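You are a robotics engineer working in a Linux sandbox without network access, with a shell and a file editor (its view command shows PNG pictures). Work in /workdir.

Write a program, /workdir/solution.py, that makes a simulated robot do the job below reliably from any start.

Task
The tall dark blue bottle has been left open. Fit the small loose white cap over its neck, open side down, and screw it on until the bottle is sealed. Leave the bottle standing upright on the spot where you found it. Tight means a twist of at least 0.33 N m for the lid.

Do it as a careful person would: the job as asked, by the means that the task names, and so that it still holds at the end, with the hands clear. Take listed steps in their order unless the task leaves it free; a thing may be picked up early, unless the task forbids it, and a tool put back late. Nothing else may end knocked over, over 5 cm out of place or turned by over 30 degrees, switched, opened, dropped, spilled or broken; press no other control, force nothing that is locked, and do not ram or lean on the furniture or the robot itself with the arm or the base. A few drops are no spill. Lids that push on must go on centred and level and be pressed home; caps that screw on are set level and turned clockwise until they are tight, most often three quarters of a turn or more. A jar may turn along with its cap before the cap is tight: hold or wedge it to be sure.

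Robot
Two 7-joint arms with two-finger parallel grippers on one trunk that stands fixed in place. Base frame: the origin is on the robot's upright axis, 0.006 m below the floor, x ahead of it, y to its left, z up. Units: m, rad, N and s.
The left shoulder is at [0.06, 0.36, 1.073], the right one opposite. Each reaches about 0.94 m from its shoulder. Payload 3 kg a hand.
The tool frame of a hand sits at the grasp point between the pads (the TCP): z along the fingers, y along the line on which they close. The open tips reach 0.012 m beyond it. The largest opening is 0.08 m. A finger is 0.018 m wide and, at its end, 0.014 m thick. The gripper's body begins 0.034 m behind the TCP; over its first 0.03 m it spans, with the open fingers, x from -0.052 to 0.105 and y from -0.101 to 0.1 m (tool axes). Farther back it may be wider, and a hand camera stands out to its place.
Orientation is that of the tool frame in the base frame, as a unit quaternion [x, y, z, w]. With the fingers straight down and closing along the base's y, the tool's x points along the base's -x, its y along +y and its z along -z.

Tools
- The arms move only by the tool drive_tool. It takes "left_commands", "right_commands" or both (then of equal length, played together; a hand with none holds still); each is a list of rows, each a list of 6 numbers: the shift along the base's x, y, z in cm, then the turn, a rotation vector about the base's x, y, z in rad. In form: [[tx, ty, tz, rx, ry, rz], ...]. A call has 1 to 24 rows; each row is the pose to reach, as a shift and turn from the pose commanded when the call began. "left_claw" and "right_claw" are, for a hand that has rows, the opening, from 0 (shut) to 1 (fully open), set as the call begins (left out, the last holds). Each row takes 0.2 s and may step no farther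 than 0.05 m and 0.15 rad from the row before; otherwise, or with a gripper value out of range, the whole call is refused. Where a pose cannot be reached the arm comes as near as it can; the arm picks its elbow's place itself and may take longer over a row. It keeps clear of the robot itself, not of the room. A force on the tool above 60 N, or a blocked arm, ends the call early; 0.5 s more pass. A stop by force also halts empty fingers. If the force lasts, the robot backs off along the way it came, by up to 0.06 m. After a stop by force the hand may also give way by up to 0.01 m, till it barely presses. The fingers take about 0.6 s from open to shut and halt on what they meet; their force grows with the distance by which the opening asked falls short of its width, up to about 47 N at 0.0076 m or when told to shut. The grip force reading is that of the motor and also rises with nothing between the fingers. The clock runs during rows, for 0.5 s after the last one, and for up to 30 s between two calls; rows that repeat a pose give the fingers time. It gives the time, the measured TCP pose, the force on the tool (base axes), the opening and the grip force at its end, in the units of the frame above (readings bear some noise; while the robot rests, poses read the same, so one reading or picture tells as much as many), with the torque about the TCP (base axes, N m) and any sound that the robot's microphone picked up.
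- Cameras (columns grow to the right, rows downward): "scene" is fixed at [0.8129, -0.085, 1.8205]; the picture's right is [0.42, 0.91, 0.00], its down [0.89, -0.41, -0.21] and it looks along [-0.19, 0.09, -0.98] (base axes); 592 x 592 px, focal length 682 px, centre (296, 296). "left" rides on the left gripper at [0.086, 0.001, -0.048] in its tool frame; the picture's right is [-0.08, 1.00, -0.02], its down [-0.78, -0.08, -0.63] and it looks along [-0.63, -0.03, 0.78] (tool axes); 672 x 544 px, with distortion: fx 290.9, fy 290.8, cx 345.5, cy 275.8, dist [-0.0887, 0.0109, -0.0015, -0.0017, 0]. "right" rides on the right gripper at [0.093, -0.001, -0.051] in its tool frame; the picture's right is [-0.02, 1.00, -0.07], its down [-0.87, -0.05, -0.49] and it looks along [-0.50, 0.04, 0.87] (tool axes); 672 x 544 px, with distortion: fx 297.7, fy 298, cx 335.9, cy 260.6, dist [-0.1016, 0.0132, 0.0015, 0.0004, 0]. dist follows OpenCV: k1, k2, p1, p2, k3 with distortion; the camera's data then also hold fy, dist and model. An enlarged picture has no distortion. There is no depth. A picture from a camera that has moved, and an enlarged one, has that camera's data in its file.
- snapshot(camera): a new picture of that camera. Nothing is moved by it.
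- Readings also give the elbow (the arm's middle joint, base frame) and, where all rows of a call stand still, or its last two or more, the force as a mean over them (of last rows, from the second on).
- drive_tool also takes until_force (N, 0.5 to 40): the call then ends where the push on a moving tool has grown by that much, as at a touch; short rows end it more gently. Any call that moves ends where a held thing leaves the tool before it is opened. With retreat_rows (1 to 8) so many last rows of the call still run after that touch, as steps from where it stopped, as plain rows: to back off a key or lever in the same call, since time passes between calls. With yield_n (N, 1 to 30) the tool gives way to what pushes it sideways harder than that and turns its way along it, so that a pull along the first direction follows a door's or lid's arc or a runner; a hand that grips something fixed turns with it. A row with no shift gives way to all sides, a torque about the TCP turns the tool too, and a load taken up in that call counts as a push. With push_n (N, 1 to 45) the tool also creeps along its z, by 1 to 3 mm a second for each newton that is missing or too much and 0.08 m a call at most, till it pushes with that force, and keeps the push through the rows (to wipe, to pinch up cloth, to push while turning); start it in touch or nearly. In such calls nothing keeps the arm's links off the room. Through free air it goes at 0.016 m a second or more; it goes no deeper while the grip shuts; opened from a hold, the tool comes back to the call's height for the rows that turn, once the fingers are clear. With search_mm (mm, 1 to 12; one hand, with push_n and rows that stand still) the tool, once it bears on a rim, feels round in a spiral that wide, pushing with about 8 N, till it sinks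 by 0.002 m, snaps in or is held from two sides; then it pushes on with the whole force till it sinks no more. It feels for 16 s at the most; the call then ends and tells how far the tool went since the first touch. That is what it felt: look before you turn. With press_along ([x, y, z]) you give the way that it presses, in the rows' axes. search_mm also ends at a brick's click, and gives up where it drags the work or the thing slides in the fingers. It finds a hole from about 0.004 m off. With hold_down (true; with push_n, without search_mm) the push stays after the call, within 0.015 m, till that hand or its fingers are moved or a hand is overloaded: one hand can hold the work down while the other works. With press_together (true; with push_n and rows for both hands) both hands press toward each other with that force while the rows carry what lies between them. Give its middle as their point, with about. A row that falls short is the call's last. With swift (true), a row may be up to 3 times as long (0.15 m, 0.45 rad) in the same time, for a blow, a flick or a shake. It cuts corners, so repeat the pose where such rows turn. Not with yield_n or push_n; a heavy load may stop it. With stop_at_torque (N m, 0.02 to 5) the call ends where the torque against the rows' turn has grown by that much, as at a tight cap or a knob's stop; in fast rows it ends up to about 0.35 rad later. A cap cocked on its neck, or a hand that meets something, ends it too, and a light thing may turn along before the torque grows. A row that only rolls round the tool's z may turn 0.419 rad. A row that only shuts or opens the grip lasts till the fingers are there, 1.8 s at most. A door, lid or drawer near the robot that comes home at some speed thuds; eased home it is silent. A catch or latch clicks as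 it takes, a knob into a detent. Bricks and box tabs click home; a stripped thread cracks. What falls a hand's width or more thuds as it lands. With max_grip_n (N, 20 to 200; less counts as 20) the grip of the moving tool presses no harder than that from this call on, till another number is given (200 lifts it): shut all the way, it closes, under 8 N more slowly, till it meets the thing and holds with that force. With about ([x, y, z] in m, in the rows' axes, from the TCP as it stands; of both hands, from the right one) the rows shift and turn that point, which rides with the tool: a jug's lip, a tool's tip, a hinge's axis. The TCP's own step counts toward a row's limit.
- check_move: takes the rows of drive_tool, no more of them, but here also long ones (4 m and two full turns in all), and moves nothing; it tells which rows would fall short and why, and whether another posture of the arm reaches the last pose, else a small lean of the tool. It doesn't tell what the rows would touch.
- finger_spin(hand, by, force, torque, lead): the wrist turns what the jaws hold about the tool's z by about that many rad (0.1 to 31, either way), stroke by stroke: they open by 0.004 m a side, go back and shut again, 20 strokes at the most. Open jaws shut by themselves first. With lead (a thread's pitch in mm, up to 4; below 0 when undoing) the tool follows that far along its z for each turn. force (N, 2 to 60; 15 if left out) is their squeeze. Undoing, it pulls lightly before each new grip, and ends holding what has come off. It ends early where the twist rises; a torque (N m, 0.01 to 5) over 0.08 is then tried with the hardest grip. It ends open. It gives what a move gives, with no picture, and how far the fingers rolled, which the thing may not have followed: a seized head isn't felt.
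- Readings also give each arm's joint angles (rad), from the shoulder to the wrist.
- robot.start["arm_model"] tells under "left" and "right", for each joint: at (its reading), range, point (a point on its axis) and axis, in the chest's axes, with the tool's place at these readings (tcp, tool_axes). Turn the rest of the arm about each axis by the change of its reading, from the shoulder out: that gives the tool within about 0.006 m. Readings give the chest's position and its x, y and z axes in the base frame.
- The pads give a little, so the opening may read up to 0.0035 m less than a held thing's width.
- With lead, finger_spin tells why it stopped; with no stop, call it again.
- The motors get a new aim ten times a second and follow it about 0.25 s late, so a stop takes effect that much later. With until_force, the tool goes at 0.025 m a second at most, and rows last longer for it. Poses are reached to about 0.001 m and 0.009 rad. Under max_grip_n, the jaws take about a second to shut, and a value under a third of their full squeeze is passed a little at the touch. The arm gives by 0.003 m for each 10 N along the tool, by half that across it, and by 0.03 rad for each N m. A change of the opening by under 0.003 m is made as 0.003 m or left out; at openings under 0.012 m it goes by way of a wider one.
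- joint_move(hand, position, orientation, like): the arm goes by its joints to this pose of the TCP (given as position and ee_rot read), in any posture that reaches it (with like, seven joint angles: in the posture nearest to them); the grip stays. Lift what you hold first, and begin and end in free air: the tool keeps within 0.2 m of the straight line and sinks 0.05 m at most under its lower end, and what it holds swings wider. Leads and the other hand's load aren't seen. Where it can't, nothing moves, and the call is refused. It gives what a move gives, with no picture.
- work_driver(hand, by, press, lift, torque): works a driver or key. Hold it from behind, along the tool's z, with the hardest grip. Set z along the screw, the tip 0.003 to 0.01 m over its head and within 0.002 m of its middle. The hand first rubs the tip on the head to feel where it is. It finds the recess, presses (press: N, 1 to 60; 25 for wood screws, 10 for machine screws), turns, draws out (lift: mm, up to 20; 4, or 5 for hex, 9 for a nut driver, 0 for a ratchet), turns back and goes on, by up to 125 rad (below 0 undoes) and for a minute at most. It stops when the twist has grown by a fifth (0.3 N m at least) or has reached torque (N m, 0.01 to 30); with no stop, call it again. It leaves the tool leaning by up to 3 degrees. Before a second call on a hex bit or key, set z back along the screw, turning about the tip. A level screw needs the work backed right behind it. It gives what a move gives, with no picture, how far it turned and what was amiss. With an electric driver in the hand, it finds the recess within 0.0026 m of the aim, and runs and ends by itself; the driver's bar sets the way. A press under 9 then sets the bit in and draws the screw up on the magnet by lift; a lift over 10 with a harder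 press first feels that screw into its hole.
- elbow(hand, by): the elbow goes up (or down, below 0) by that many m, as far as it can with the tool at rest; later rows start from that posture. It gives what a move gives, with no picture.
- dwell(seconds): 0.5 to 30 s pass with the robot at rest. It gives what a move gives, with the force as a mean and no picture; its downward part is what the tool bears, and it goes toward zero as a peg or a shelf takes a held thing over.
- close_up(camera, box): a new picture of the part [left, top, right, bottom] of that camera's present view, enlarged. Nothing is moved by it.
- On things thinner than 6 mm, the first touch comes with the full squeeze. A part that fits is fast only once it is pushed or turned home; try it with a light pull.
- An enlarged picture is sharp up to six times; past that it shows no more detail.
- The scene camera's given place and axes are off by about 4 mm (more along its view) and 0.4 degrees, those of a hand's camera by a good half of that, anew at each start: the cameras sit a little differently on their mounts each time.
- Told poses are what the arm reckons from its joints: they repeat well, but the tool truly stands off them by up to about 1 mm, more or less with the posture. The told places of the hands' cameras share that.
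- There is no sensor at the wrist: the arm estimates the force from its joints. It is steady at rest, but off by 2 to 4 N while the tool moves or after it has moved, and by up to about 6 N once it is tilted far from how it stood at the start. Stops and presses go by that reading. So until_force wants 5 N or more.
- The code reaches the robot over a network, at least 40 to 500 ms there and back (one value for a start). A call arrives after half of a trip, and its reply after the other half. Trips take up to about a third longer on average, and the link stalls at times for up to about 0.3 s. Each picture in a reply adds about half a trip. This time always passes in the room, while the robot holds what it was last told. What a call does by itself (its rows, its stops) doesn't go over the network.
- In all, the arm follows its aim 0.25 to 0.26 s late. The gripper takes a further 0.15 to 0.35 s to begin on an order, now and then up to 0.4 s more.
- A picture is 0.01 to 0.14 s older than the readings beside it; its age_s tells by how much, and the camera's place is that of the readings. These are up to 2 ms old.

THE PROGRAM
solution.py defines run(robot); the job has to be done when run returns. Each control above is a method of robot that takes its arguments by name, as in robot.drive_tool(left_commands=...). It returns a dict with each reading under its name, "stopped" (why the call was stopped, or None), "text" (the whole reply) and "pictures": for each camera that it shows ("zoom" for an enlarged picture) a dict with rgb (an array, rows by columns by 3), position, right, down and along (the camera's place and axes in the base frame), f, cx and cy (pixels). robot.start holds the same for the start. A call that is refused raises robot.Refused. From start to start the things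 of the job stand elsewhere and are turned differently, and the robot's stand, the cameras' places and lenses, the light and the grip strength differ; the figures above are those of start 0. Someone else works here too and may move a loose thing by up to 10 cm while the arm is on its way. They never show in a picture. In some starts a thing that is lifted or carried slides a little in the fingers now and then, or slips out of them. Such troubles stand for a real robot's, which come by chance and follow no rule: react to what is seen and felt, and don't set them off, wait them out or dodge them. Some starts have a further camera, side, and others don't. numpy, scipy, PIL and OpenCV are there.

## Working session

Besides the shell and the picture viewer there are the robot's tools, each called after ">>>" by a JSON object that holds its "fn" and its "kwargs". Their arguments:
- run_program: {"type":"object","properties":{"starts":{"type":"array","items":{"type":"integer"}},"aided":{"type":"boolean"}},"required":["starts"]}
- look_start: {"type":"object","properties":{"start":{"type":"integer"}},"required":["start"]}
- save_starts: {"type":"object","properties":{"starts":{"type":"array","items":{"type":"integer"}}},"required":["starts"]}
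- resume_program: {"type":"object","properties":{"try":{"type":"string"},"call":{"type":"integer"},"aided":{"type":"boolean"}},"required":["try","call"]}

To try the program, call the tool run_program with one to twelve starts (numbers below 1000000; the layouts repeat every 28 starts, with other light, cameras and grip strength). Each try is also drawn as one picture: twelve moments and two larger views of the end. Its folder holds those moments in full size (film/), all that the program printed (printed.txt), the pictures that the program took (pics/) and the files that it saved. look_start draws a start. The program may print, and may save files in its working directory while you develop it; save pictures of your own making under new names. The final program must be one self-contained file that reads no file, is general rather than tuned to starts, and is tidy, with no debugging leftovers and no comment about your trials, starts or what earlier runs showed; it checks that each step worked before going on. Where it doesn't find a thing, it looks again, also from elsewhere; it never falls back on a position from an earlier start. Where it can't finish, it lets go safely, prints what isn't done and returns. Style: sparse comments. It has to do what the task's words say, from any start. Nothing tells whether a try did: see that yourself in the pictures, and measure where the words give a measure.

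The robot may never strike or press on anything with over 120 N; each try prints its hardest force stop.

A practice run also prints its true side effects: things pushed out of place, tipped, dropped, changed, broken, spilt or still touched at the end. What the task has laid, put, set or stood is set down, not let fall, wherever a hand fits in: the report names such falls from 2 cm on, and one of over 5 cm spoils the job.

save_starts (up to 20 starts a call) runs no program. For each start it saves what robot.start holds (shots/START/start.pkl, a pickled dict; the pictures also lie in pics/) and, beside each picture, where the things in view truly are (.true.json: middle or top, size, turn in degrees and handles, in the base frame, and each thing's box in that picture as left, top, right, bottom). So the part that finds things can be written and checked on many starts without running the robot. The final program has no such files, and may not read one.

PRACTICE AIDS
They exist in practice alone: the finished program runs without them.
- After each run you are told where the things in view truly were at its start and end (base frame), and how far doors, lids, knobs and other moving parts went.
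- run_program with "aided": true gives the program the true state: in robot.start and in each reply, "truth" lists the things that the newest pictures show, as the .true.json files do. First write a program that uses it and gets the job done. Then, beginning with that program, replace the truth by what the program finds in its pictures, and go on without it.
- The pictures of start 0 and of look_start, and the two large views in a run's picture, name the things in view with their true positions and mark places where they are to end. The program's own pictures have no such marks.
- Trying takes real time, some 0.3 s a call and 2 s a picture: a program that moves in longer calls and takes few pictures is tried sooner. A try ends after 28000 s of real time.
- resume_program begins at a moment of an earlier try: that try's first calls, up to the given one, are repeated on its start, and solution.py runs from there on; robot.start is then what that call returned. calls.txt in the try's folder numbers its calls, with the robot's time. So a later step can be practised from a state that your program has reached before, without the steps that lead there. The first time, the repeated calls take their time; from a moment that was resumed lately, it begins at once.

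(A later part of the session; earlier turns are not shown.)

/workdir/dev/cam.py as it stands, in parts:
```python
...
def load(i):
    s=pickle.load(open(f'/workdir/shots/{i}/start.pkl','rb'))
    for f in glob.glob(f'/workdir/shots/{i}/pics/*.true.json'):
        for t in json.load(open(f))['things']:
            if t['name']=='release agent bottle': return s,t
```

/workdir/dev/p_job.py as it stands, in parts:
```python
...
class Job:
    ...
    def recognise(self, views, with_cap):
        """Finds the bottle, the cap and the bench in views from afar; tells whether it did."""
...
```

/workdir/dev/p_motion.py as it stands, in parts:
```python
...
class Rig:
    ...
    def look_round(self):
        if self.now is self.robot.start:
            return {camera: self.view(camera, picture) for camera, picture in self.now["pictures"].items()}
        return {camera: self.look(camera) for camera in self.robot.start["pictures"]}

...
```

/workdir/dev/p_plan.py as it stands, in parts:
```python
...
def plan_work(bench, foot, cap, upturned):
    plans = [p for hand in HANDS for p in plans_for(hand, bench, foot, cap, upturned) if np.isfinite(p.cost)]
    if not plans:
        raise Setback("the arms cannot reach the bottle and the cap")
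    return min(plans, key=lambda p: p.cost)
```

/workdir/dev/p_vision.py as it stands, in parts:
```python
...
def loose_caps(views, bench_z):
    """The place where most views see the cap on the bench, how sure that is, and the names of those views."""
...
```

>>> {"fn": "save_starts", "kwargs": {"starts": [1000,1001,1002,1003,1004,1005,1006,1007,1008,1009,1010,1011,1012,1013,1014,1015,1016,1017,1018,1019]}}

```text
shots/1000: start.pkl, pics/000_scene.true.json, pics/000_right.true.json, pics/000_left.true.json
shots/1001: start.pkl, pics/000_scene.true.json, pics/000_right.true.json, pics/000_left.true.json
shots/1002: start.pkl, pics/000_scene.true.json, pics/000_right.true.json, pics/000_left.true.json
shots/1003: start.pkl, pics/000_scene.true.json, pics/000_right.true.json, pics/000_left.true.json
shots/1004: start.pkl, pics/000_scene.true.json, pics/000_right.true.json, pics/000_left.true.json
shots/1005: start.pkl, pics/000_scene.true.json, pics/000_right.true.json, pics/000_left.true.json
shots/1006: start.pkl, pics/000_scene.true.json, pics/000_right.true.json, pics/000_left.true.json
shots/1007: start.pkl, pics/000_scene.true.json, pics/000_right.true.json, pics/000_left.true.json
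shots/1008: start.pkl, pics/000_scene.true.json, pics/000_right.true.json, pics/000_left.true.json
shots/1009: start.pkl, pics/000_scene.true.json, pics/000_right.true.json, pics/000_left.true.json
shots/1010: start.pkl, pics/000_scene.true.json, pics/000_right.true.json, pics/000_left.true.json, pics/000_side.true.json
shots/1011: start.pkl, pics/000_scene.true.json, pics/000_right.true.json, pics/000_left.true.json
shots/1012: start.pkl, pics/000_scene.true.json, pics/000_right.true.json, pics/000_left.true.json
shots/1013: start.pkl, pics/000_scene.true.json, pics/000_right.true.json, pics/000_left.true.json
shots/1014: start.pkl, pics/000_scene.true.json, pics/000_right.true.json, pics/000_left.true.json
shots/1015: start.pkl, pics/000_scene.true.json, pics/000_right.true.json, pics/000_left.true.json
shots/1016: start.pkl, pics/000_scene.true.json, pics/000_right.true.json, pics/000_left.true.json
shots/1017: start.pkl, pics/000_scene.true.json, pics/000_right.true.json, pics/000_left.true.json, pics/000_side.true.json
shots/1018: start.pkl, pics/000_scene.true.json, pics/000_right.true.json, pics/000_left.true.json, pics/000_side.true.json
shots/1019: start.pkl, pics/000_scene.true.json, pics/000_right.true.json, pics/000_left.true.json
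```

>>> {"fn": "save_starts", "kwargs": {"starts": [1020,1021,1022,1023,1024,1025,1026,1027,1028,1029,1030,1031,1032,1033,1034,1035,1036,1037,1038,1039]}}

```text
shots/1020: start.pkl, pics/000_scene.true.json, pics/000_right.true.json, pics/000_left.true.json
shots/1021: start.pkl, pics/000_scene.true.json, pics/000_right.true.json, pics/000_left.true.json
shots/1022: start.pkl, pics/000_scene.true.json, pics/000_right.true.json, pics/000_left.true.json
shots/1023: start.pkl, pics/000_scene.true.json, pics/000_right.true.json, pics/000_left.true.json
shots/1024: start.pkl, pics/000_scene.true.json, pics/000_right.true.json, pics/000_left.true.json
shots/1025: start.pkl, pics/000_scene.true.json, pics/000_right.true.json, pics/000_left.true.json
shots/1026: start.pkl, pics/000_scene.true.json, pics/000_right.true.json, pics/000_left.true.json
shots/1027: start.pkl, pics/000_scene.true.json, pics/000_right.true.json, pics/000_left.true.json
shots/1028: start.pkl, pics/000_scene.true.json, pics/000_right.true.json, pics/000_left.true.json, pics/000_side.true.json
shots/1029: start.pkl, pics/000_scene.true.json, pics/000_right.true.json, pics/000_left.true.json, pics/000_side.true.json
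shots/1030: start.pkl, pics/000_scene.true.json, pics/000_right.true.json, pics/000_left.true.json
shots/1031: start.pkl, pics/000_scene.true.json, pics/000_right.true.json, pics/000_left.true.json
shots/1032: start.pkl, pics/000_scene.true.json, pics/000_right.true.json, pics/000_left.true.json
shots/1033: start.pkl, pics/000_scene.true.json, pics/000_right.true.json, pics/000_left.true.json
shots/1034: start.pkl, pics/000_scene.true.json, pics/000_right.true.json, pics/000_left.true.json
shots/1035: start.pkl, pics/000_scene.true.json, pics/000_right.true.json, pics/000_left.true.json
shots/1036: start.pkl, pics/000_scene.true.json, pics/000_right.true.json, pics/000_left.true.json, pics/000_side.true.json
shots/1037: start.pkl, pics/000_scene.true.json, pics/000_right.true.json, pics/000_left.true.json
shots/1038: start.pkl, pics/000_scene.true.json, pics/000_right.true.json, pics/000_left.true.json, pics/000_side.true.json
shots/1039: start.pkl, pics/000_scene.true.json, pics/000_right.true.json, pics/000_left.true.json
```

>>> {"fn": "save_starts", "kwargs": {"starts": [1040,1041,1042,1043,1044,1045,1046,1047,1048,1049,1050,1051,1052,1053,1054,1055,1056,1057,1058,1059]}}

```text
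shots/1040: start.pkl, pics/000_scene.true.json, pics/000_right.true.json, pics/000_left.true.json
shots/1041: start.pkl, pics/000_scene.true.json, pics/000_right.true.json, pics/000_left.true.json
shots/1042: start.pkl, pics/000_scene.true.json, pics/000_right.true.json, pics/000_left.true.json
shots/1043: start.pkl, pics/000_scene.true.json, pics/000_right.true.json, pics/000_left.true.json
shots/1044: start.pkl, pics/000_scene.true.json, pics/000_right.true.json, pics/000_left.true.json, pics/000_side.true.json
shots/1045: start.pkl, pics/000_scene.true.json, pics/000_right.true.json, pics/000_left.true.json, pics/000_side.true.json
shots/1046: start.pkl, pics/000_scene.true.json, pics/000_right.true.json, pics/000_left.true.json, pics/000_side.true.json
shots/1047: start.pkl, pics/000_scene.true.json, pics/000_right.true.json, pics/000_left.true.json
shots/1048: start.pkl, pics/000_scene.true.json, pics/000_right.true.json, pics/000_left.true.json
shots/1049: start.pkl, pics/000_scene.true.json, pics/000_right.true.json, pics/000_left.true.json
shots/1050: start.pkl, pics/000_scene.true.json, pics/000_right.true.json, pics/000_left.true.json, pics/000_side.true.json
shots/1051: start.pkl, pics/000_scene.true.json, pics/000_right.true.json, pics/000_left.true.json
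shots/1052: start.pkl, pics/000_scene.true.json, pics/000_right.true.json, pics/000_left.true.json
shots/1053: start.pkl, pics/000_scene.true.json, pics/000_right.true.json, pics/000_left.true.json
shots/1054: start.pkl, pics/000_scene.true.json, pics/000_right.true.json, pics/000_left.true.json
shots/1055: start.pkl, pics/000_scene.true.json, pics/000_right.true.json, pics/000_left.true.json
shots/1056: start.pkl, pics/000_scene.true.json, pics/000_right.true.json, pics/000_left.true.json
shots/1057: start.pkl, pics/000_scene.true.json, pics/000_right.true.json, pics/000_left.true.json, pics/000_side.true.json
shots/1058: start.pkl, pics/000_scene.true.json, pics/000_right.true.json, pics/000_left.true.json
shots/1059: start.pkl, pics/000_scene.true.json, pics/000_right.true.json, pics/000_left.true.json, pics/000_side.true.json
```

>>> {"fn": "save_starts", "kwargs": {"starts": [1060,1061,1062,1063,1064,1065,1066,1067,1068,1069,1070,1071,1072,1073,1074,1075,1076,1077,1078,1079]}}

```text
shots/1060: start.pkl, pics/000_scene.true.json, pics/000_right.true.json, pics/000_left.true.json
shots/1061: start.pkl, pics/000_scene.true.json, pics/000_right.true.json, pics/000_left.true.json
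shots/1062: start.pkl, pics/000_scene.true.json, pics/000_right.true.json, pics/000_left.true.json
shots/1063: start.pkl, pics/000_scene.true.json, pics/000_right.true.json, pics/000_left.true.json
shots/1064: start.pkl, pics/000_scene.true.json, pics/000_right.true.json, pics/000_left.true.json, pics/000_side.true.json
shots/1065: start.pkl, pics/000_scene.true.json, pics/000_right.true.json, pics/000_left.true.json
shots/1066: start.pkl, pics/000_scene.true.json, pics/000_right.true.json, pics/000_left.true.json
shots/1067: start.pkl, pics/000_scene.true.json, pics/000_right.true.json, pics/000_left.true.json, pics/000_side.true.json
shots/1068: start.pkl, pics/000_scene.true.json, pics/000_right.true.json, pics/000_left.true.json
shots/1069: start.pkl, pics/000_scene.true.json, pics/000_right.true.json, pics/000_left.true.json
shots/1070: start.pkl, pics/000_scene.true.json, pics/000_right.true.json, pics/000_left.true.json
shots/1071: start.pkl, pics/000_scene.true.json, pics/000_right.true.json, pics/000_left.true.json
shots/1072: start.pkl, pics/000_scene.true.json, pics/000_right.true.json, pics/000_left.true.json, pics/000_side.true.json
shots/1073: start.pkl, pics/000_scene.true.json, pics/000_right.true.json, pics/000_left.true.json, pics/000_side.true.json
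shots/1074: start.pkl, pics/000_scene.true.json, pics/000_right.true.json, pics/000_left.true.json, pics/000_side.true.json
shots/1075: start.pkl, pics/000_scene.true.json, pics/000_right.true.json, pics/000_left.true.json
shots/1076: start.pkl, pics/000_scene.true.json, pics/000_right.true.json, pics/000_left.true.json
shots/1077: start.pkl, pics/000_scene.true.json, pics/000_right.true.json, pics/000_left.true.json
shots/1078: start.pkl, pics/000_scene.true.json, pics/000_right.true.json, pics/000_left.true.json, pics/000_side.true.json
shots/1079: start.pkl, pics/000_scene.true.json, pics/000_right.true.json, pics/000_left.true.json
```

>>> {"fn": "save_starts", "kwargs": {"starts": [1080,1081,1082,1083,1084,1085,1086,1087,1088,1089,1090,1091,1092,1093,1094,1095,1096,1097,1098,1099]}}

```text
shots/1080: start.pkl, pics/000_scene.true.json, pics/000_right.true.json, pics/000_left.true.json
shots/1081: start.pkl, pics/000_scene.true.json, pics/000_right.true.json, pics/000_left.true.json
shots/1082: start.pkl, pics/000_scene.true.json, pics/000_right.true.json, pics/000_left.true.json
shots/1083: start.pkl, pics/000_scene.true.json, pics/000_right.true.json, pics/000_left.true.json
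shots/1084: start.pkl, pics/000_scene.true.json, pics/000_right.true.json, pics/000_left.true.json, pics/000_side.true.json
shots/1085: start.pkl, pics/000_scene.true.json, pics/000_right.true.json, pics/000_left.true.json
shots/1086: start.pkl, pics/000_scene.true.json, pics/000_right.true.json, pics/000_left.true.json, pics/000_side.true.json
shots/1087: start.pkl, pics/000_scene.true.json, pics/000_right.true.json, pics/000_left.true.json
shots/1088: start.pkl, pics/000_scene.true.json, pics/000_right.true.json, pics/000_left.true.json, pics/000_side.true.json
shots/1089: start.pkl, pics/000_scene.true.json, pics/000_right.true.json, pics/000_left.true.json
shots/1090: start.pkl, pics/000_scene.true.json, pics/000_right.true.json, pics/000_left.true.json
shots/1091: start.pkl, pics/000_scene.true.json, pics/000_right.true.json, pics/000_left.true.json
shots/1092: start.pkl, pics/000_scene.true.json, pics/000_right.true.json, pics/000_left.true.json
shots/1093: start.pkl, pics/000_scene.true.json, pics/000_right.true.json, pics/000_left.true.json
shots/1094: start.pkl, pics/000_scene.true.json, pics/000_right.true.json, pics/000_left.true.json
shots/1095: start.pkl, pics/000_scene.true.json, pics/000_right.true.json, pics/000_left.true.json
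shots/1096: start.pkl, pics/000_scene.true.json, pics/000_right.true.json, pics/000_left.true.json, pics/000_side.true.json
shots/1097: start.pkl, pics/000_scene.true.json, pics/000_right.true.json, pics/000_left.true.json
shots/1098: start.pkl, pics/000_scene.true.json, pics/000_right.true.json, pics/000_left.true.json
shots/1099: start.pkl, pics/000_scene.true.json, pics/000_right.true.json, pics/000_left.true.json
```

>>> {"fn": "save_starts", "kwargs": {"starts": [1100,1101,1102,1103,1104,1105,1106,1107,1108,1109,1110,1111,1112,1113,1114,1115,1116,1117,1118,1119]}}

```text
shots/1100: start.pkl, pics/000_scene.true.json, pics/000_right.true.json, pics/000_left.true.json, pics/000_side.true.json
shots/1101: start.pkl, pics/000_scene.true.json, pics/000_right.true.json, pics/000_left.true.json, pics/000_side.true.json
shots/1102: start.pkl, pics/000_scene.true.json, pics/000_right.true.json, pics/000_left.true.json, pics/000_side.true.json
shots/1103: start.pkl, pics/000_scene.true.json, pics/000_right.true.json, pics/000_left.true.json
shots/1104: start.pkl, pics/000_scene.true.json, pics/000_right.true.json, pics/000_left.true.json, pics/000_side.true.json
shots/1105: start.pkl, pics/000_scene.true.json, pics/000_right.true.json, pics/000_left.true.json
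shots/1106: start.pkl, pics/000_scene.true.json, pics/000_right.true.json, pics/000_left.true.json, pics/000_side.true.json
shots/1107: start.pkl, pics/000_scene.true.json, pics/000_right.true.json, pics/000_left.true.json
shots/1108: start.pkl, pics/000_scene.true.json, pics/000_right.true.json, pics/000_left.true.json
shots/1109: start.pkl, pics/000_scene.true.json, pics/000_right.true.json, pics/000_left.true.json
shots/1110: start.pkl, pics/000_scene.true.json, pics/000_right.true.json, pics/000_left.true.json
shots/1111: start.pkl, pics/000_scene.true.json, pics/000_right.true.json, pics/000_left.true.json
shots/1112: start.pkl, pics/000_scene.true.json, pics/000_right.true.json, pics/000_left.true.json, pics/000_side.true.json
shots/1113: start.pkl, pics/000_scene.true.json, pics/000_right.true.json, pics/000_left.true.json
shots/1114: start.pkl, pics/000_scene.true.json, pics/000_right.true.json, pics/000_left.true.json
shots/1115: start.pkl, pics/000_scene.true.json, pics/000_right.true.json, pics/000_left.true.json
shots/1116: start.pkl, pics/000_scene.true.json, pics/000_right.true.json, pics/000_left.true.json
shots/1117: start.pkl, pics/000_scene.true.json, pics/000_right.true.json, pics/000_left.true.json
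shots/1118: start.pkl, pics/000_scene.true.json, pics/000_right.true.json, pics/000_left.true.json
shots/1119: start.pkl, pics/000_scene.true.json, pics/000_right.true.json, pics/000_left.true.json
```

```bash
cd /workdir; cat > dev/t27.py <<'E'
import sys,pickle,glob,json,io,contextlib
exec(''.join(open('/workdir/dev/p_%s.py'%p).read() for p in ('vision','motion','plan','job')))
np.set_printoptions(precision=3, suppress=True, linewidth=200)
out={}
for k in range(int(sys.argv[1]),int(sys.argv[2])):
    class R: start=pickle.load(open(f'/workdir/shots/{k}/start.pkl','rb'))
    T=[t for f in glob.glob(f'/workdir/shots/{k}/pics/*.true.json') for t in json.load(open(f))['things']]
    t=[t for t in T if 'release' in t['name']][0]
    j=Job(R); views=j.rig.look_round()
    with contextlib.redirect_stdout(io.StringIO()) as s: ok=j.recognise(views,True)
    share=float(s.getvalue().split(']')[1].split()[0])
    c,cert,names=loose_caps(views,t['foot_top_z'][0])
    plan=None
    if ok:
        try: plan=plan_work(j.bench,j.foot,j.cap,False)
        except Setback as e: pass
    out[k]=dict(ok=ok,err=None if j.foot is None else (j.foot-np.r_[t['centre'][:2],t['foot_top_z'][0]])*1000,share=share,cert=cert,names=names,cap=j.cap,lens=list(j.rig.lenses),on_neck=j.on_neck,plan=plan and tuple(plan),size=t['size'],others={t['name'] for t in T},
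      green={n:float(v.green().mean()) for n,v in views.items()})
pickle.dump(out,open(f'/workdir/dev/rec{sys.argv[1]}.pkl','wb'))
E
cat > dev/t28.py <<'E'
import pickle,glob,numpy as np
np.set_printoptions(precision=3, suppress=True, linewidth=200)
O={}
for f in glob.glob('/workdir/dev/rec1*.pkl'): O.update(pickle.load(open(f,'rb')))
print(len(O),{tuple(o['size']) for o in O.values()},set().union(*[o['others'] for o in O.values()]))
E=np.array([o['err'] for o in O.values() if o['err'] is not None]); print(E.mean(0),E.std(0),np.abs(E).max(0))
for k,o in sorted(O.items()):
    if not o['ok'] or o['on_neck'] or not o['plan'] or len(o['lens'])<2 or np.abs(o['err']).max()>5 or o['cert']<1.3 or o['share']<0.8 or min(o['green'][h] for h in('left','right'))<0.1:
        print(k,k%28,o['ok'],o['on_neck'],o['err'],round(o['share'],2),round(o['cert'],2),o['names'],o['cap'],o['lens'],bool(o['plan']),{n:round(g,2) for n,g in o['green'].items()})
E
cd dev; export OMP_NUM_THREADS=1 OPENBLAS_NUM_THREADS=1; python3 t27.py 1000 1060 & python3 t27.py 1060 1120; wait; python3 t28.py
```

```text
120 {(0.07, 0.07, 0.248)} {'release agent bottle'}
[0.105 0.082 0.711] [2.781 2.033 2.053] [11.4   11.041  5.726]
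1015 7 True False [ 0.177 -0.926  3.361] 0.77 3.0 ('scene', 'right', 'left') [ 0.737 -0.137  0.754] ['right', 'left'] True {'scene': 0.52, 'right': 0.47, 'left': 0.31}
1019 11 True False [ 2.106 -2.373  0.235] 0.72 2.87 ('scene', 'right', 'left') [ 0.728 -0.067  0.756] ['right', 'left'] True {'scene': 0.41, 'right': 0.27, 'left': 0.3}
1020 12 True False [ 1.3    1.734 -1.482] 0.77 3.0 ('scene', 'right', 'left') [ 0.732 -0.019  0.75 ] ['right', 'left'] True {'scene': 0.52, 'right': 0.37, 'left': 0.36}
1026 18 True False [ 4.093  0.858 -1.873] 0.79 2.93 ('scene', 'right', 'left') [0.699 0.016 0.747] ['right', 'left'] True {'scene': 0.42, 'right': 0.41, 'left': 0.33}
1027 19 True False [-5.951  0.562  2.221] 0.75 3.0 ('scene', 'right', 'left') [ 0.659 -0.043  0.758] ['right', 'left'] True {'scene': 0.41, 'right': 0.4, 'left': 0.43}
1028 20 True False [-5.082 -0.123  1.527] 1.0 4.0 ('scene', 'right', 'left', 'side') [ 0.746 -0.016  0.753] ['right', 'left'] True {'scene': 0.45, 'right': 0.32, 'left': 0.44, 'side': 0.16}
1030 22 True False [ 5.089 -0.718  3.073] 1.0 2.96 ('scene', 'right', 'left') [ 0.481 -0.467  0.752] ['right', 'left'] True {'scene': 0.52, 'right': 0.43, 'left': 0.35}
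1035 27 True False [-2.234  0.252 -1.933] 0.76 3.0 ('scene', 'right', 'left') [ 0.734 -0.066  0.753] ['right', 'left'] True {'scene': 0.39, 'right': 0.33, 'left': 0.37}
1047 11 True False [-1.5    0.301  0.306] 0.77 3.0 ('scene', 'right', 'left') [ 0.728 -0.066  0.756] ['right', 'left'] True {'scene': 0.41, 'right': 0.32, 'left': 0.36}
1063 27 True False [0.123 0.508 0.883] 0.79 3.0 ('scene', 'right', 'left') [ 0.735 -0.065  0.756] ['right', 'left'] True {'scene': 0.48, 'right': 0.35, 'left': 0.36}
1076 12 True False [1.282 0.266 1.101] 0.71 2.73 ('scene', 'right', 'left') [ 0.733 -0.021  0.753] ['right', 'left'] True {'scene': 0.36, 'right': 0.31, 'left': 0.38}
1077 13 True False [11.4   -2.529 -5.726] 0.99 2.0 ('scene', 'right') [ 0.445 -0.556  0.744] ['right', 'left'] True {'scene': 0.66, 'right': 0.48, 'left': 0.3}
1085 21 True False [-6.127  4.76   2.594] 0.84 3.0 ('scene', 'right', 'left') [ 0.728 -0.048  0.759] ['right', 'left'] True {'scene': 0.47, 'right': 0.38, 'left': 0.51}
1087 23 True False [-5.143 -2.337  0.644] 0.97 2.94 ('scene', 'right', 'left') [0.571 0.445 0.753] ['right', 'left'] True {'scene': 0.36, 'right': 0.19, 'left': 0.48}
1109 17 True False [ 2.555  0.547 -0.565] 0.69 2.75 ('scene', 'right', 'left') [ 0.69  -0.077  0.747] ['right', 'left'] True {'scene': 0.42, 'right': 0.36, 'left': 0.32}
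1111 19 True False [ 5.488 -2.718  4.549] 0.87 2.98 ('scene', 'right', 'left') [ 0.66  -0.044  0.76 ] ['right', 'left'] True {'scene': 0.55, 'right': 0.47, 'left': 0.49}
1113 21 True False [2.628 2.219 2.791] 0.77 2.97 ('scene', 'right', 'left') [ 0.729 -0.049  0.76 ] ['right', 'left'] True {'scene': 0.4, 'right': 0.37, 'left': 0.35}
1114 22 True False [11.265 -2.888  0.384] 0.97 2.99 ('scene', 'right', 'left') [ 0.484 -0.465  0.749] ['right', 'left'] True {'scene': 0.42, 'right': 0.56, 'left': 0.27}
1118 26 True False [  3.127 -11.041   1.266] 0.8 3.0 ('scene', 'right', 'left') [ 0.703 -0.115  0.76 ] ['right', 'left'] True {'scene': 0.55, 'right': 0.46, 'left': 0.48}
```

>>> {"fn": "run_program", "kwargs": {"starts": [1077,1114,1118,1109,1111,1085,1076,1019,1027,1087,1030,1015]}}

```text
start 1077: the program ran to its end; ended at 298 s after 142 calls; force stops 0; side effects: none; picture: runs/030_start1077/film.png
truly, at the start (base frame, m): release agent bottle middle [0.696, -0.569, 0.866], turned 168.0 degrees
truly, at the end (base frame, m): release agent bottle middle [0.697, -0.569, 0.866], turned 163.0 degrees
sunk 0.0086 2
NOTE stroke 200 [0.2  0.32 0.41 0.36 0.35 0.37 0.32 0.38 0.48 0.5  0.57 0.73] idle -0.15
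NOTE depth 12.2 lean 0.3
Done: the cap is tight and the bottle stands where it was found.
cpu 7.4

start 1114: the program ran to its end; ended at 256 s after 129 calls; force stops 0; side effects: none; picture: runs/030_start1114/film.png
truly, at the start (base frame, m): release agent bottle middle [0.676, -0.621, 0.865], turned 78.0 degrees
truly, at the end (base frame, m): release agent bottle middle [0.676, -0.621, 0.865], turned 73.0 degrees
sunk 0.0089 1
NOTE stroke 200 [0.22 0.43 0.68] idle 0.03
NOTE depth 12.0 lean 0.7
Done: the cap is tight and the bottle stands where it was found.
cpu 7.2

start 1118: the program ran to its end; ended at 1446 s after 723 calls; force stops 0; side effects: none; picture: runs/030_start1118/film.png
truly, at the start (base frame, m): release agent bottle middle [0.907, -0.129, 0.875], turned -67.0 degrees
truly, at the end (base frame, m): release agent bottle middle [0.906, -0.129, 0.875], turned -71.0 degrees
Setback: the right hand did not get there: stopped in row 16 (right hand): the held thing left the tool; the commanded pose is now the measured one
Setback: the cap lies the other way up
Setback: the right hand did not get there: stopped in row 5 (right hand): the held thing left the tool; the commanded pose is now the measured one
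Setback: the right hand did not get there: stopped in row 5 (right hand): the held thing left the tool; the commanded pose is now the measured one
Setback: the right hand did not get there: stopped in row 16 (right hand): the held thing left the tool; the commanded pose is now the measured one
NOTE in hand [ 0.0298  4.7012 -2.7845] 0.575
Setback: the cap lies the other way up
Setback: the right hand did not get there: stopped in row 10 (right hand): the held thing left the tool; the commanded pose is now the measured one
Setback: the cap lies the other way up
Setback: the right hand did not get there: stopped in row 6 (right hand): the held thing left the tool; the commanded pose is now the measured one
Setback: the right hand did not get there: stopped in row 17 (right hand): the held thing left the tool; the commanded pose is now the measured one
sunk 0.0093 1
NOTE stroke 200 [0.18 0.23 0.21 0.26 0.23 0.26 0.24 0.26 0.22 0.2  0.16 0.15 0.13 0.32 0.53 0.64 0.9 ] idle 0.19
NOTE depth 12.1 lean 0.3
Done: the cap is tight and the bottle stands where it was found.
cpu 48.3

start 1109: the program ran to its end; ended at 212 s after 122 calls; force stops 0; side effects: none; picture: runs/030_start1109/film.png
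truly, at the start (base frame, m): release agent bottle middle [0.834, -0.037, 0.864], turned 149.0 degrees
truly, at the end (base frame, m): release agent bottle middle [0.835, -0.039, 0.864], turned 149.0 degrees
NOTE in hand [-0.0015  3.5707  2.7865] 0.425
NOTE in hand [ 0.0122 -4.0255 -5.0017] 0.4625
sunk 0.0093 1
NOTE stroke 200 [0.15 0.48 0.7 ] idle -0.22
NOTE depth 12.0 lean 0.1
Done: the cap is tight and the bottle stands where it was found.
cpu 8.8

start 1111: the program ran to its end; ended at 215 s after 104 calls; force stops 0; side effects: none; picture: runs/030_start1111/film.png
truly, at the start (base frame, m): release agent bottle middle [0.902, 0.116, 0.872], turned -69.0 degrees
truly, at the end (base frame, m): release agent bottle middle [0.902, 0.118, 0.872], turned -69.0 degrees
sunk 0.0091 3
NOTE stroke 200 [0.11 0.32 0.56 0.74] idle 0.15
NOTE depth 12.6 lean 0.3
Done: the cap is tight and the bottle stands where it was found.
cpu 6.4

start 1085: the program ran to its end; ended at 248 s after 127 calls; force stops 0; side effects: none; picture: runs/030_start1085/film.png
truly, at the start (base frame, m): release agent bottle middle [0.893, 0.053, 0.873], turned -176.0 degrees
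truly, at the end (base frame, m): release agent bottle middle [0.893, 0.052, 0.873], turned -175.0 degrees
sunk 0.0087 3
NOTE stroke 200 [0.13 0.34 0.56 0.66 0.67 0.64 0.73] idle -0.36
NOTE depth 12.1 lean 0.3
Done: the cap is tight and the bottle stands where it was found.
cpu 9.1

start 1076: the program did not end by itself; ended at 22404 s after 19121 calls; force stops 0; side effects: none; picture: runs/030_start1076/film.png
truly, at the start (base frame, m): release agent bottle middle [0.814, -0.018, 0.868], turned -151.0 degrees
truly, at the end (base frame, m): release agent bottle middle [0.76, 0.0, 0.868], turned -151.0 degrees

start 1019: the program ran to its end; ended at 306 s after 163 calls; force stops 0; side effects: none; picture: runs/030_start1019/film.png
truly, at the start (base frame, m): release agent bottle middle [0.84, -0.004, 0.872], turned -51.0 degrees
truly, at the end (base frame, m): release agent bottle middle [0.839, -0.004, 0.872], turned -51.0 degrees
Setback: the right hand did not get there: stopped in row 10 (right hand): the held thing left the tool; the commanded pose is now the measured one
sunk 0.0091 3
NOTE stroke 200 [0.16 0.35 0.64 0.8 ] idle 0.17
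NOTE depth 12.3 lean 0.0
Done: the cap is tight and the bottle stands where it was found.
cpu 11.3

start 1027: the program ran to its end; ended at 200 s after 103 calls; force stops 0; side effects: none; picture: runs/030_start1027/film.png
truly, at the start (base frame, m): release agent bottle middle [0.902, 0.116, 0.872], turned -69.0 degrees
truly, at the end (base frame, m): release agent bottle middle [0.902, 0.116, 0.872], turned -69.0 degrees
sunk 0.0089 3
NOTE stroke 200 [0.19 0.4  0.67 0.83] idle 0.02
NOTE depth 11.8 lean 0.4
Done: the cap is tight and the bottle stands where it was found.
cpu 6.4

start 1087: the program ran to its end; ended at 281 s after 146 calls; force stops 0; side effects: none; picture: runs/030_start1087/film.png
truly, at the start (base frame, m): release agent bottle middle [0.655, 0.654, 0.869], turned 98.0 degrees
truly, at the end (base frame, m): release agent bottle middle [0.654, 0.66, 0.869], turned 94.0 degrees
NOTE carry stopped in row 4 (l .. the force on the tool changed by as much as was asked; the commanded pose now lies on the row's line, as far along as the tool got
sunk 0.0089 1
NOTE stroke 200 [0.19 0.42 0.52 0.72] idle -0.36
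NOTE depth 12.1 lean 0.2
NOTE in hand [ 0.0186 -5.0614 -1.3089] 0.5125
Done: the cap is tight and the bottle stands where it was found.
cpu 7.6

start 1030: the program ran to its end; ended at 264 s after 133 calls; force stops 0; side effects: none; picture: runs/030_start1030/film.png
truly, at the start (base frame, m): release agent bottle middle [0.676, -0.621, 0.865], turned 78.0 degrees
truly, at the end (base frame, m): release agent bottle middle [0.675, -0.621, 0.865], turned 78.0 degrees
sunk 0.0091 2
NOTE stroke 200 [0.15 0.42 0.62 0.86] idle -0.07
NOTE depth 12.1 lean 0.4
Done: the cap is tight and the bottle stands where it was found.
cpu 7.3

start 1015: the program ran to its end; ended at 193 s after 100 calls; force stops 0; side effects: none; picture: runs/030_start1015/film.png
truly, at the start (base frame, m): release agent bottle middle [0.9, 0.051, 0.867], turned 92.0 degrees
truly, at the end (base frame, m): release agent bottle middle [0.9, 0.05, 0.867], turned 94.0 degrees
sunk 0.0088 3
NOTE stroke 200 [0.18 0.4  0.62 0.92] idle 0.04
NOTE depth 12.5 lean 0.9
Done: the cap is tight and the bottle stands where it was found.
cpu 6.4
```

```bash
cd /workdir; ls; ls runs | tail -20; ls runs/030_start1076; wc -l runs/030_start1076/calls.txt; head -80 runs/030_start1076/calls.txt | cut -c1-220; tail -5 runs/030_start1076/calls.txt | cut -c1-300
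```

```text
__pycache__
dev
pics
runs
shots
solution.py
start0
022_start36
022_start37
023_start34
023_start35
023_start36
023_start37
023_start38
023_start39
030_start1015
030_start1019
030_start1027
030_start1030
030_start1076
030_start1077
030_start1085
030_start1087
030_start1109
030_start1111
030_start1114
030_start1118
calls.txt
film
film.png
pics
printed.txt
solution.py
19121 runs/030_start1076/calls.txt
1 3.2 s drive_tool
2 5.4 s drive_tool
3 6.9 s drive_tool
4 12.1 s joint_move
5 14.8 s drive_tool
6 15.1 s snapshot
7 17.7 s drive_tool
8 18.0 s snapshot
9 19.9 s drive_tool
10 20.1 s snapshot
11 22.0 s drive_tool
12 24.6 s drive_tool
13 26.9 s drive_tool
14 27.1 s snapshot
15 27.6 s snapshot
16 28.0 s snapshot
17 30.2 s drive_tool
18 35.2 s drive_tool
19 39.4 s drive_tool
20 41.5 s drive_tool
21 41.7 s snapshot
22 43.5 s drive_tool
23 43.8 s snapshot
24 45.4 s drive_tool
25 48.8 s drive_tool
26 51.5 s drive_tool
27 54.5 s drive_tool
28 55.8 s drive_tool
29 60.4 s joint_move
30 61.7 s drive_tool
31 62.0 s snapshot
32 62.4 s snapshot
33 62.8 s snapshot
34 67.4 s drive_tool
35 67.6 s snapshot
36 68.0 s snapshot
37 68.4 s snapshot
38 69.5 s snapshot
39 72.5 s drive_tool
40 72.8 s snapshot
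41 75.0 s drive_tool
42 75.2 s snapshot
43 78.1 s drive_tool
44 78.4 s snapshot
45 82.2 s drive_tool
46 83.8 s drive_tool
47 88.1 s drive_tool
48 91.0 s drive_tool
49 93.6 s drive_tool
50 94.9 s drive_tool
51 96.9 s drive_tool
52 100.8 s drive_tool
53 104.2 s drive_tool
54 105.6 s drive_tool
55 107.2 s drive_tool
56 107.4 s snapshot
57 107.8 s snapshot
58 108.2 s snapshot
59 110.9 s drive_tool
60 115.5 s joint_move
61 118.5 s drive_tool
62 118.7 s snapshot
63 121.3 s drive_tool
64 121.6 s snapshot
65 123.4 s drive_tool
66 123.7 s snapshot
67 125.5 s drive_tool
68 128.0 s drive_tool
69 130.4 s drive_tool
70 130.7 s snapshot
71 131.1 s snapshot
72 131.4 s snapshot
73 133.7 s drive_tool
74 138.4 s drive_tool
75 143.2 s drive_tool
76 147.2 s drive_tool
77 149.5 s drive_tool
78 149.8 s snapshot
79 151.3 s drive_tool
80 153.7 s drive_tool
19117 22399.2 s drive_tool
19118 22400.4 s drive_tool
19119 22401.5 s drive_tool
19120 22402.7 s drive_tool
19121 22403.8 s drive_tool
```

```bash
cd /workdir/dev; wc -l p_*.py; cat p_motion.py; cat p_debug.py; cat build.sh
```

```text
   49 p_debug.py
  554 p_job.py
   97 p_motion.py
  180 p_plan.py
  408 p_vision.py
 1288 total


def pointing_down(yaw, lean=0.0):
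    """Tool axes with the fingers down, tipped by lean toward yaw, and the camera on the other side."""
    x, z = -heading(yaw), -UP
    y = np.cross(z, x)
    return turn(-lean * y) @ np.column_stack([x, y, z])


def pointing_level(yaw):
    """Tool axes with the fingers level and the camera on top."""
    z = heading(yaw)
    return np.column_stack([UP, np.cross(z, UP), z])


class Setback(Exception):
    """A step that did not work."""


class Rig:
    """The robot, with its latest readings and its calibrated cameras."""

    def __init__(self, robot):
        self.robot = robot
        self.now = robot.start
        self.lenses = {}

    def call(self, control, **arguments):
        self.now = getattr(self.robot, control)(**arguments)
        return self.now

    def place(self, hand):
        return np.array(self.now[hand + "_position"], float)

    def axes(self, hand):
        return Rotation.from_quat(self.now[hand + "_ee_rot"]).as_matrix()

    def opening(self, hand):
        return self.now[hand + "_opening"]

    def twist(self, hand):
        return self.now[hand + "_wrist_torque"][2]

    def view(self, camera, picture):
        if camera in HANDS and camera not in self.lenses:
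            mount, gain, share = calibrate(picture, self.place(camera), self.axes(camera), self.opening(camera))
            if share > 0.6:
                self.lenses[camera] = mount, gain
        return View(picture, *self.lenses.get(camera, ()))

    def look(self, camera):
        return self.view(camera, self.robot.snapshot(camera=camera)["pictures"][camera])

    def look_round(self):
        if self.now is self.robot.start:
            return {camera: self.view(camera, picture) for camera, picture in self.now["pictures"].items()}
        return {camera: self.look(camera) for camera in self.robot.start["pictures"]}

    def drive(self, hand, rows, claw=None, **options):
        if claw is not None:
            options[hand + "_claw"] = float(np.clip(claw / 0.08, 0, 1))
        rows = (np.asarray(rows, float) * [100, 100, 100, 1, 1, 1]).tolist()
        return self.call("drive_tool", **{hand + "_commands": rows}, **options)["stopped"]

    def move(self, hand, place, axes=None, speed=0.15, spin=0.45, **options):
        """Goes straight to a pose with eased ends; returns why it stopped early, if it did."""
        while True:
            roll = np.zeros(3) if axes is None else turn_between(self.axes(hand), axes)
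            way = np.r_[place - self.place(hand), roll]
            steps = max(np.linalg.norm(way[:3]) / speed, np.linalg.norm(roll) / spin) / 0.2
            legs = int(steps / 21) + 1
            pace = np.r_[0.5, np.ones(int(steps / legs)), 0.5, 0]
            stopped = self.drive(hand, np.cumsum(pace)[:, None] / pace.sum() * way / legs, **options)
            if stopped or legs == 1:
                return stopped

    def change_posture(self, hand, place, axes, like):
        orientation = Rotation.from_matrix(axes).as_quat().tolist()
        for lower in (0.0, 0.015, 0.03):
            with suppress(self.robot.Refused):
                position = (place - lower * UP).tolist()
                self.call("joint_move", hand=hand, position=position, orientation=orientation, like=like)
                return
        raise Setback(f"the {hand} arm found no way into its other posture")

    def grip(self, hand, opening, force=200):
        self.drive(hand, np.zeros((6, 6)), claw=opening, max_grip_n=force)

    def grips(self, hand, radius):
        return abs(self.opening(hand) + 0.001 - 2 * radius) < 0.005 and self.now[hand + "_finger_force"] > 5

    def touch_down(self, hand, z):
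        """Lowers what is held until it bears, which is expected with the TCP at the height z."""
        for _ in range(3):
            self.move(hand, np.r_[self.place(hand)[:2], z - 0.003], speed=0.006, until_force=6)
            if self.place(hand)[2] < z + 0.002:
                break


_run = run
def run(robot):
    import pickle, traceback, time
    np.set_printoptions(precision=4, suppress=True, linewidth=200)
    first = dict(robot.start)
    if "time_s" not in first: first = dict(robot.dwell(seconds=0.5))
    if len(first.get("pictures") or ()) < 3:
        first["pictures"] = {c: robot.snapshot(camera=c)["pictures"][c] for c in ("scene", "right", "left")}
    class Spy:
        Refused = robot.Refused
        start = first
        last = first
        shots = []
        n = 0
        def __getattr__(self, name):
            def f(**kw):
                Spy.n += 1
                hands = [h for h in HANDS if h + "_commands" in kw or kw.get("hand") == h]
                args = {k: (np.round(v, 3).tolist() if not isinstance(v, (str, bool)) else v) for k, v in kw.items() if not k.endswith("_commands") and k != 'hand'}
                try:
                    r = getattr(robot, name)(**kw)
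                except robot.Refused as e:
                    print(f"  #{Spy.n} {name} REFUSED {e}"); raise
                if name == "snapshot":
                    p = dict(r["pictures"][kw["camera"]]); p["rgb"] = cv2.imencode(".png", p["rgb"])[1]
                    Spy.shots.append(dict(n=Spy.n, cam=kw["camera"], pic=p, now={k: v for k, v in Spy.last.items() if k != "pictures"}, truth=r.get("truth"), who=[x.name for x in traceback.extract_stack()[-6:-1]]))
                    tr = [(t["centre"], t["yaw"], t["tilt"]) for t in r.get("truth") or [] if t["name"] == "release agent bottle"]
                    print(f"  #{Spy.n} snap {kw['camera']} {tr or ''}")
                elif "time_s" in r:
                    Spy.last = r
                    extra = [l for l in r["text"].split("\n") if not l.startswith(("time_s", "left_", "right_", "chest", "left joints allow", "right joints allow"))]
                    print(f"  #{Spy.n} t={r['time_s']} {name} {args or ''}", *[f"{h[0].upper()} {r[h+'_position']} F{r[h+'_ft_force']} T{r[h+'_wrist_torque']} o={r[h+'_opening']} g={r[h+'_finger_force']}" + (f" q={np.round(r[h+'_joint angles'],1).tolist()}").replace(", ", ",") for h in hands or HANDS], extra or "")
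                else:
                    print(f"  #{Spy.n} {name}", r["text"])
                return r
            return f
    import io, contextlib
    log = io.StringIO()
    try:
        with contextlib.redirect_stdout(log):
            _run(Spy())
    finally:
        open("log.txt", "w").write(log.getvalue())
        for l in log.getvalue().split("\n"):
            if l.startswith(("SETBACK", "sunk", "Done", "Not done", "Setback", "NOTE")) or "REFUSED" in l or "sound" in l: print(l[:30] + " .. " + l[-130:] if len(l) > 170 else l)
        pickle.dump((robot.start, Spy.shots), open("shots.pkl", "wb"))
        print("cpu", round(time.process_time(), 1))
cd /workdir/dev
if [ "$1" = final ]; then cat p_vision.py p_motion.py p_plan.py p_job.py | grep -v '#DBG' > ../solution.py
else cat p_vision.py p_motion.py p_plan.py p_job.py $1 p_debug.py > ../solution.py; fi
python3 -m py_compile ../solution.py
```

```bash
cd /workdir; cat runs/030_start1076/printed.txt | head -20; awk '{print $4}' runs/030_start1076/calls.txt | uniq -c | tr '\n' ';' | tr -s ' '; echo; sed -n 80,160p runs/030_start1076/calls.txt | tr '\n' ';'; ls runs/030_start1076/pics | tail
```

```text
 3 drive_tool; 1 joint_move; 1 drive_tool; 1 snapshot; 1 drive_tool; 1 snapshot; 1 drive_tool; 1 snapshot; 3 drive_tool; 3 snapshot; 4 drive_tool; 1 snapshot; 1 drive_tool; 1 snapshot; 5 drive_tool; 1 joint_move; 1 drive_tool; 3 snapshot; 1 drive_tool; 4 snapshot; 1 drive_tool; 1 snapshot; 1 drive_tool; 1 snapshot; 1 drive_tool; 1 snapshot; 11 drive_tool; 3 snapshot; 1 drive_tool; 1 joint_move; 1 drive_tool; 1 snapshot; 1 drive_tool; 1 snapshot; 1 drive_tool; 1 snapshot; 3 drive_tool; 3 snapshot; 5 drive_tool; 1 snapshot; 3 drive_tool; 1 snapshot; 1 drive_tool; 1 snapshot; 1 drive_tool; 1 snapshot; 1 drive_tool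; 1 snapshot; 3 drive_tool; 3 snapshot; 3 drive_tool; 1 snapshot; 4 drive_tool; 1 joint_move; 1 drive_tool; 3 snapshot; 1 drive_tool; 1 joint_move; 1 drive_tool; 1 snapshot; 1 drive_tool; 1 snapshot; 1 drive_tool; 1 snapshot; 3 drive_tool; 3 snapshot; 4 drive_tool; 1 snapshot; 1 drive_tool; 1 snapshot; 5 drive_tool; 1 joint_move; 1 drive_tool; 3 snapshot; 2 drive_tool; 4 snapshot; 1 drive_tool; 1 snapshot; 1 drive_tool; 1 snapshot; 2 drive_tool; 4 snapshot; 9 drive_tool; 3 snapshot; 2 drive_tool; 4 snapshot; 1 drive_tool; 1 snapshot; 1 drive_tool; 1 snapshot; 2 drive_tool; 1 snapshot; 18942 drive_tool;
80 153.7 s drive_tool;81 157.1 s drive_tool;82 157.3 s snapshot;83 160.2 s drive_tool;84 160.4 s snapshot;85 162.8 s drive_tool;86 163.1 s snapshot;87 166.0 s drive_tool;88 166.2 s snapshot;89 170.1 s drive_tool;90 172.0 s drive_tool;91 176.2 s drive_tool;92 176.4 s snapshot;93 176.8 s snapshot;94 177.2 s snapshot;95 179.9 s drive_tool;96 183.1 s drive_tool;97 185.4 s drive_tool;98 185.7 s snapshot;99 189.3 s drive_tool;100 192.1 s drive_tool;101 194.6 s drive_tool;102 196.0 s drive_tool;103 200.8 s joint_move;104 202.2 s drive_tool;105 202.5 s snapshot;106 202.9 s snapshot;107 203.3 s snapshot;108 205.9 s drive_tool;109 210.7 s joint_move;110 213.5 s drive_tool;111 213.7 s snapshot;112 216.4 s drive_tool;113 216.6 s snapshot;114 218.4 s drive_tool;115 218.7 s snapshot;116 220.6 s drive_tool;117 223.1 s drive_tool;118 225.5 s drive_tool;119 225.8 s snapshot;120 226.2 s snapshot;121 226.6 s snapshot;122 228.8 s drive_tool;123 232.7 s drive_tool;124 236.9 s drive_tool;125 239.3 s drive_tool;126 239.6 s snapshot;127 241.6 s drive_tool;128 241.8 s snapshot;129 243.6 s drive_tool;130 247.0 s drive_tool;131 249.8 s drive_tool;132 252.3 s drive_tool;133 253.7 s drive_tool;134 258.6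 s joint_move;135 260.0 s drive_tool;136 260.3 s snapshot;137 260.7 s snapshot;138 261.1 s snapshot;139 266.7 s drive_tool;140 271.3 s drive_tool;141 271.6 s snapshot;142 272.0 s snapshot;143 272.4 s snapshot;144 273.4 s snapshot;145 276.3 s drive_tool;146 276.6 s snapshot;147 278.8 s drive_tool;148 279.0 s snapshot;149 281.9 s drive_tool;150 283.2 s drive_tool;151 283.5 s snapshot;152 284.1 s snapshot;153 284.6 s snapshot;154 285.0 s snapshot;155 286.5 s drive_tool;156 289.1 s drive_tool;157 291.0 s drive_tool;158 292.4 s drive_tool;159 296.4 s drive_tool;160 300.7 s drive_tool;202_left.json
202_left.png
203_right.json
203_right.png
205_right.json
205_right.png
207_right.json
207_right.png
210_right.json
210_right.png
```

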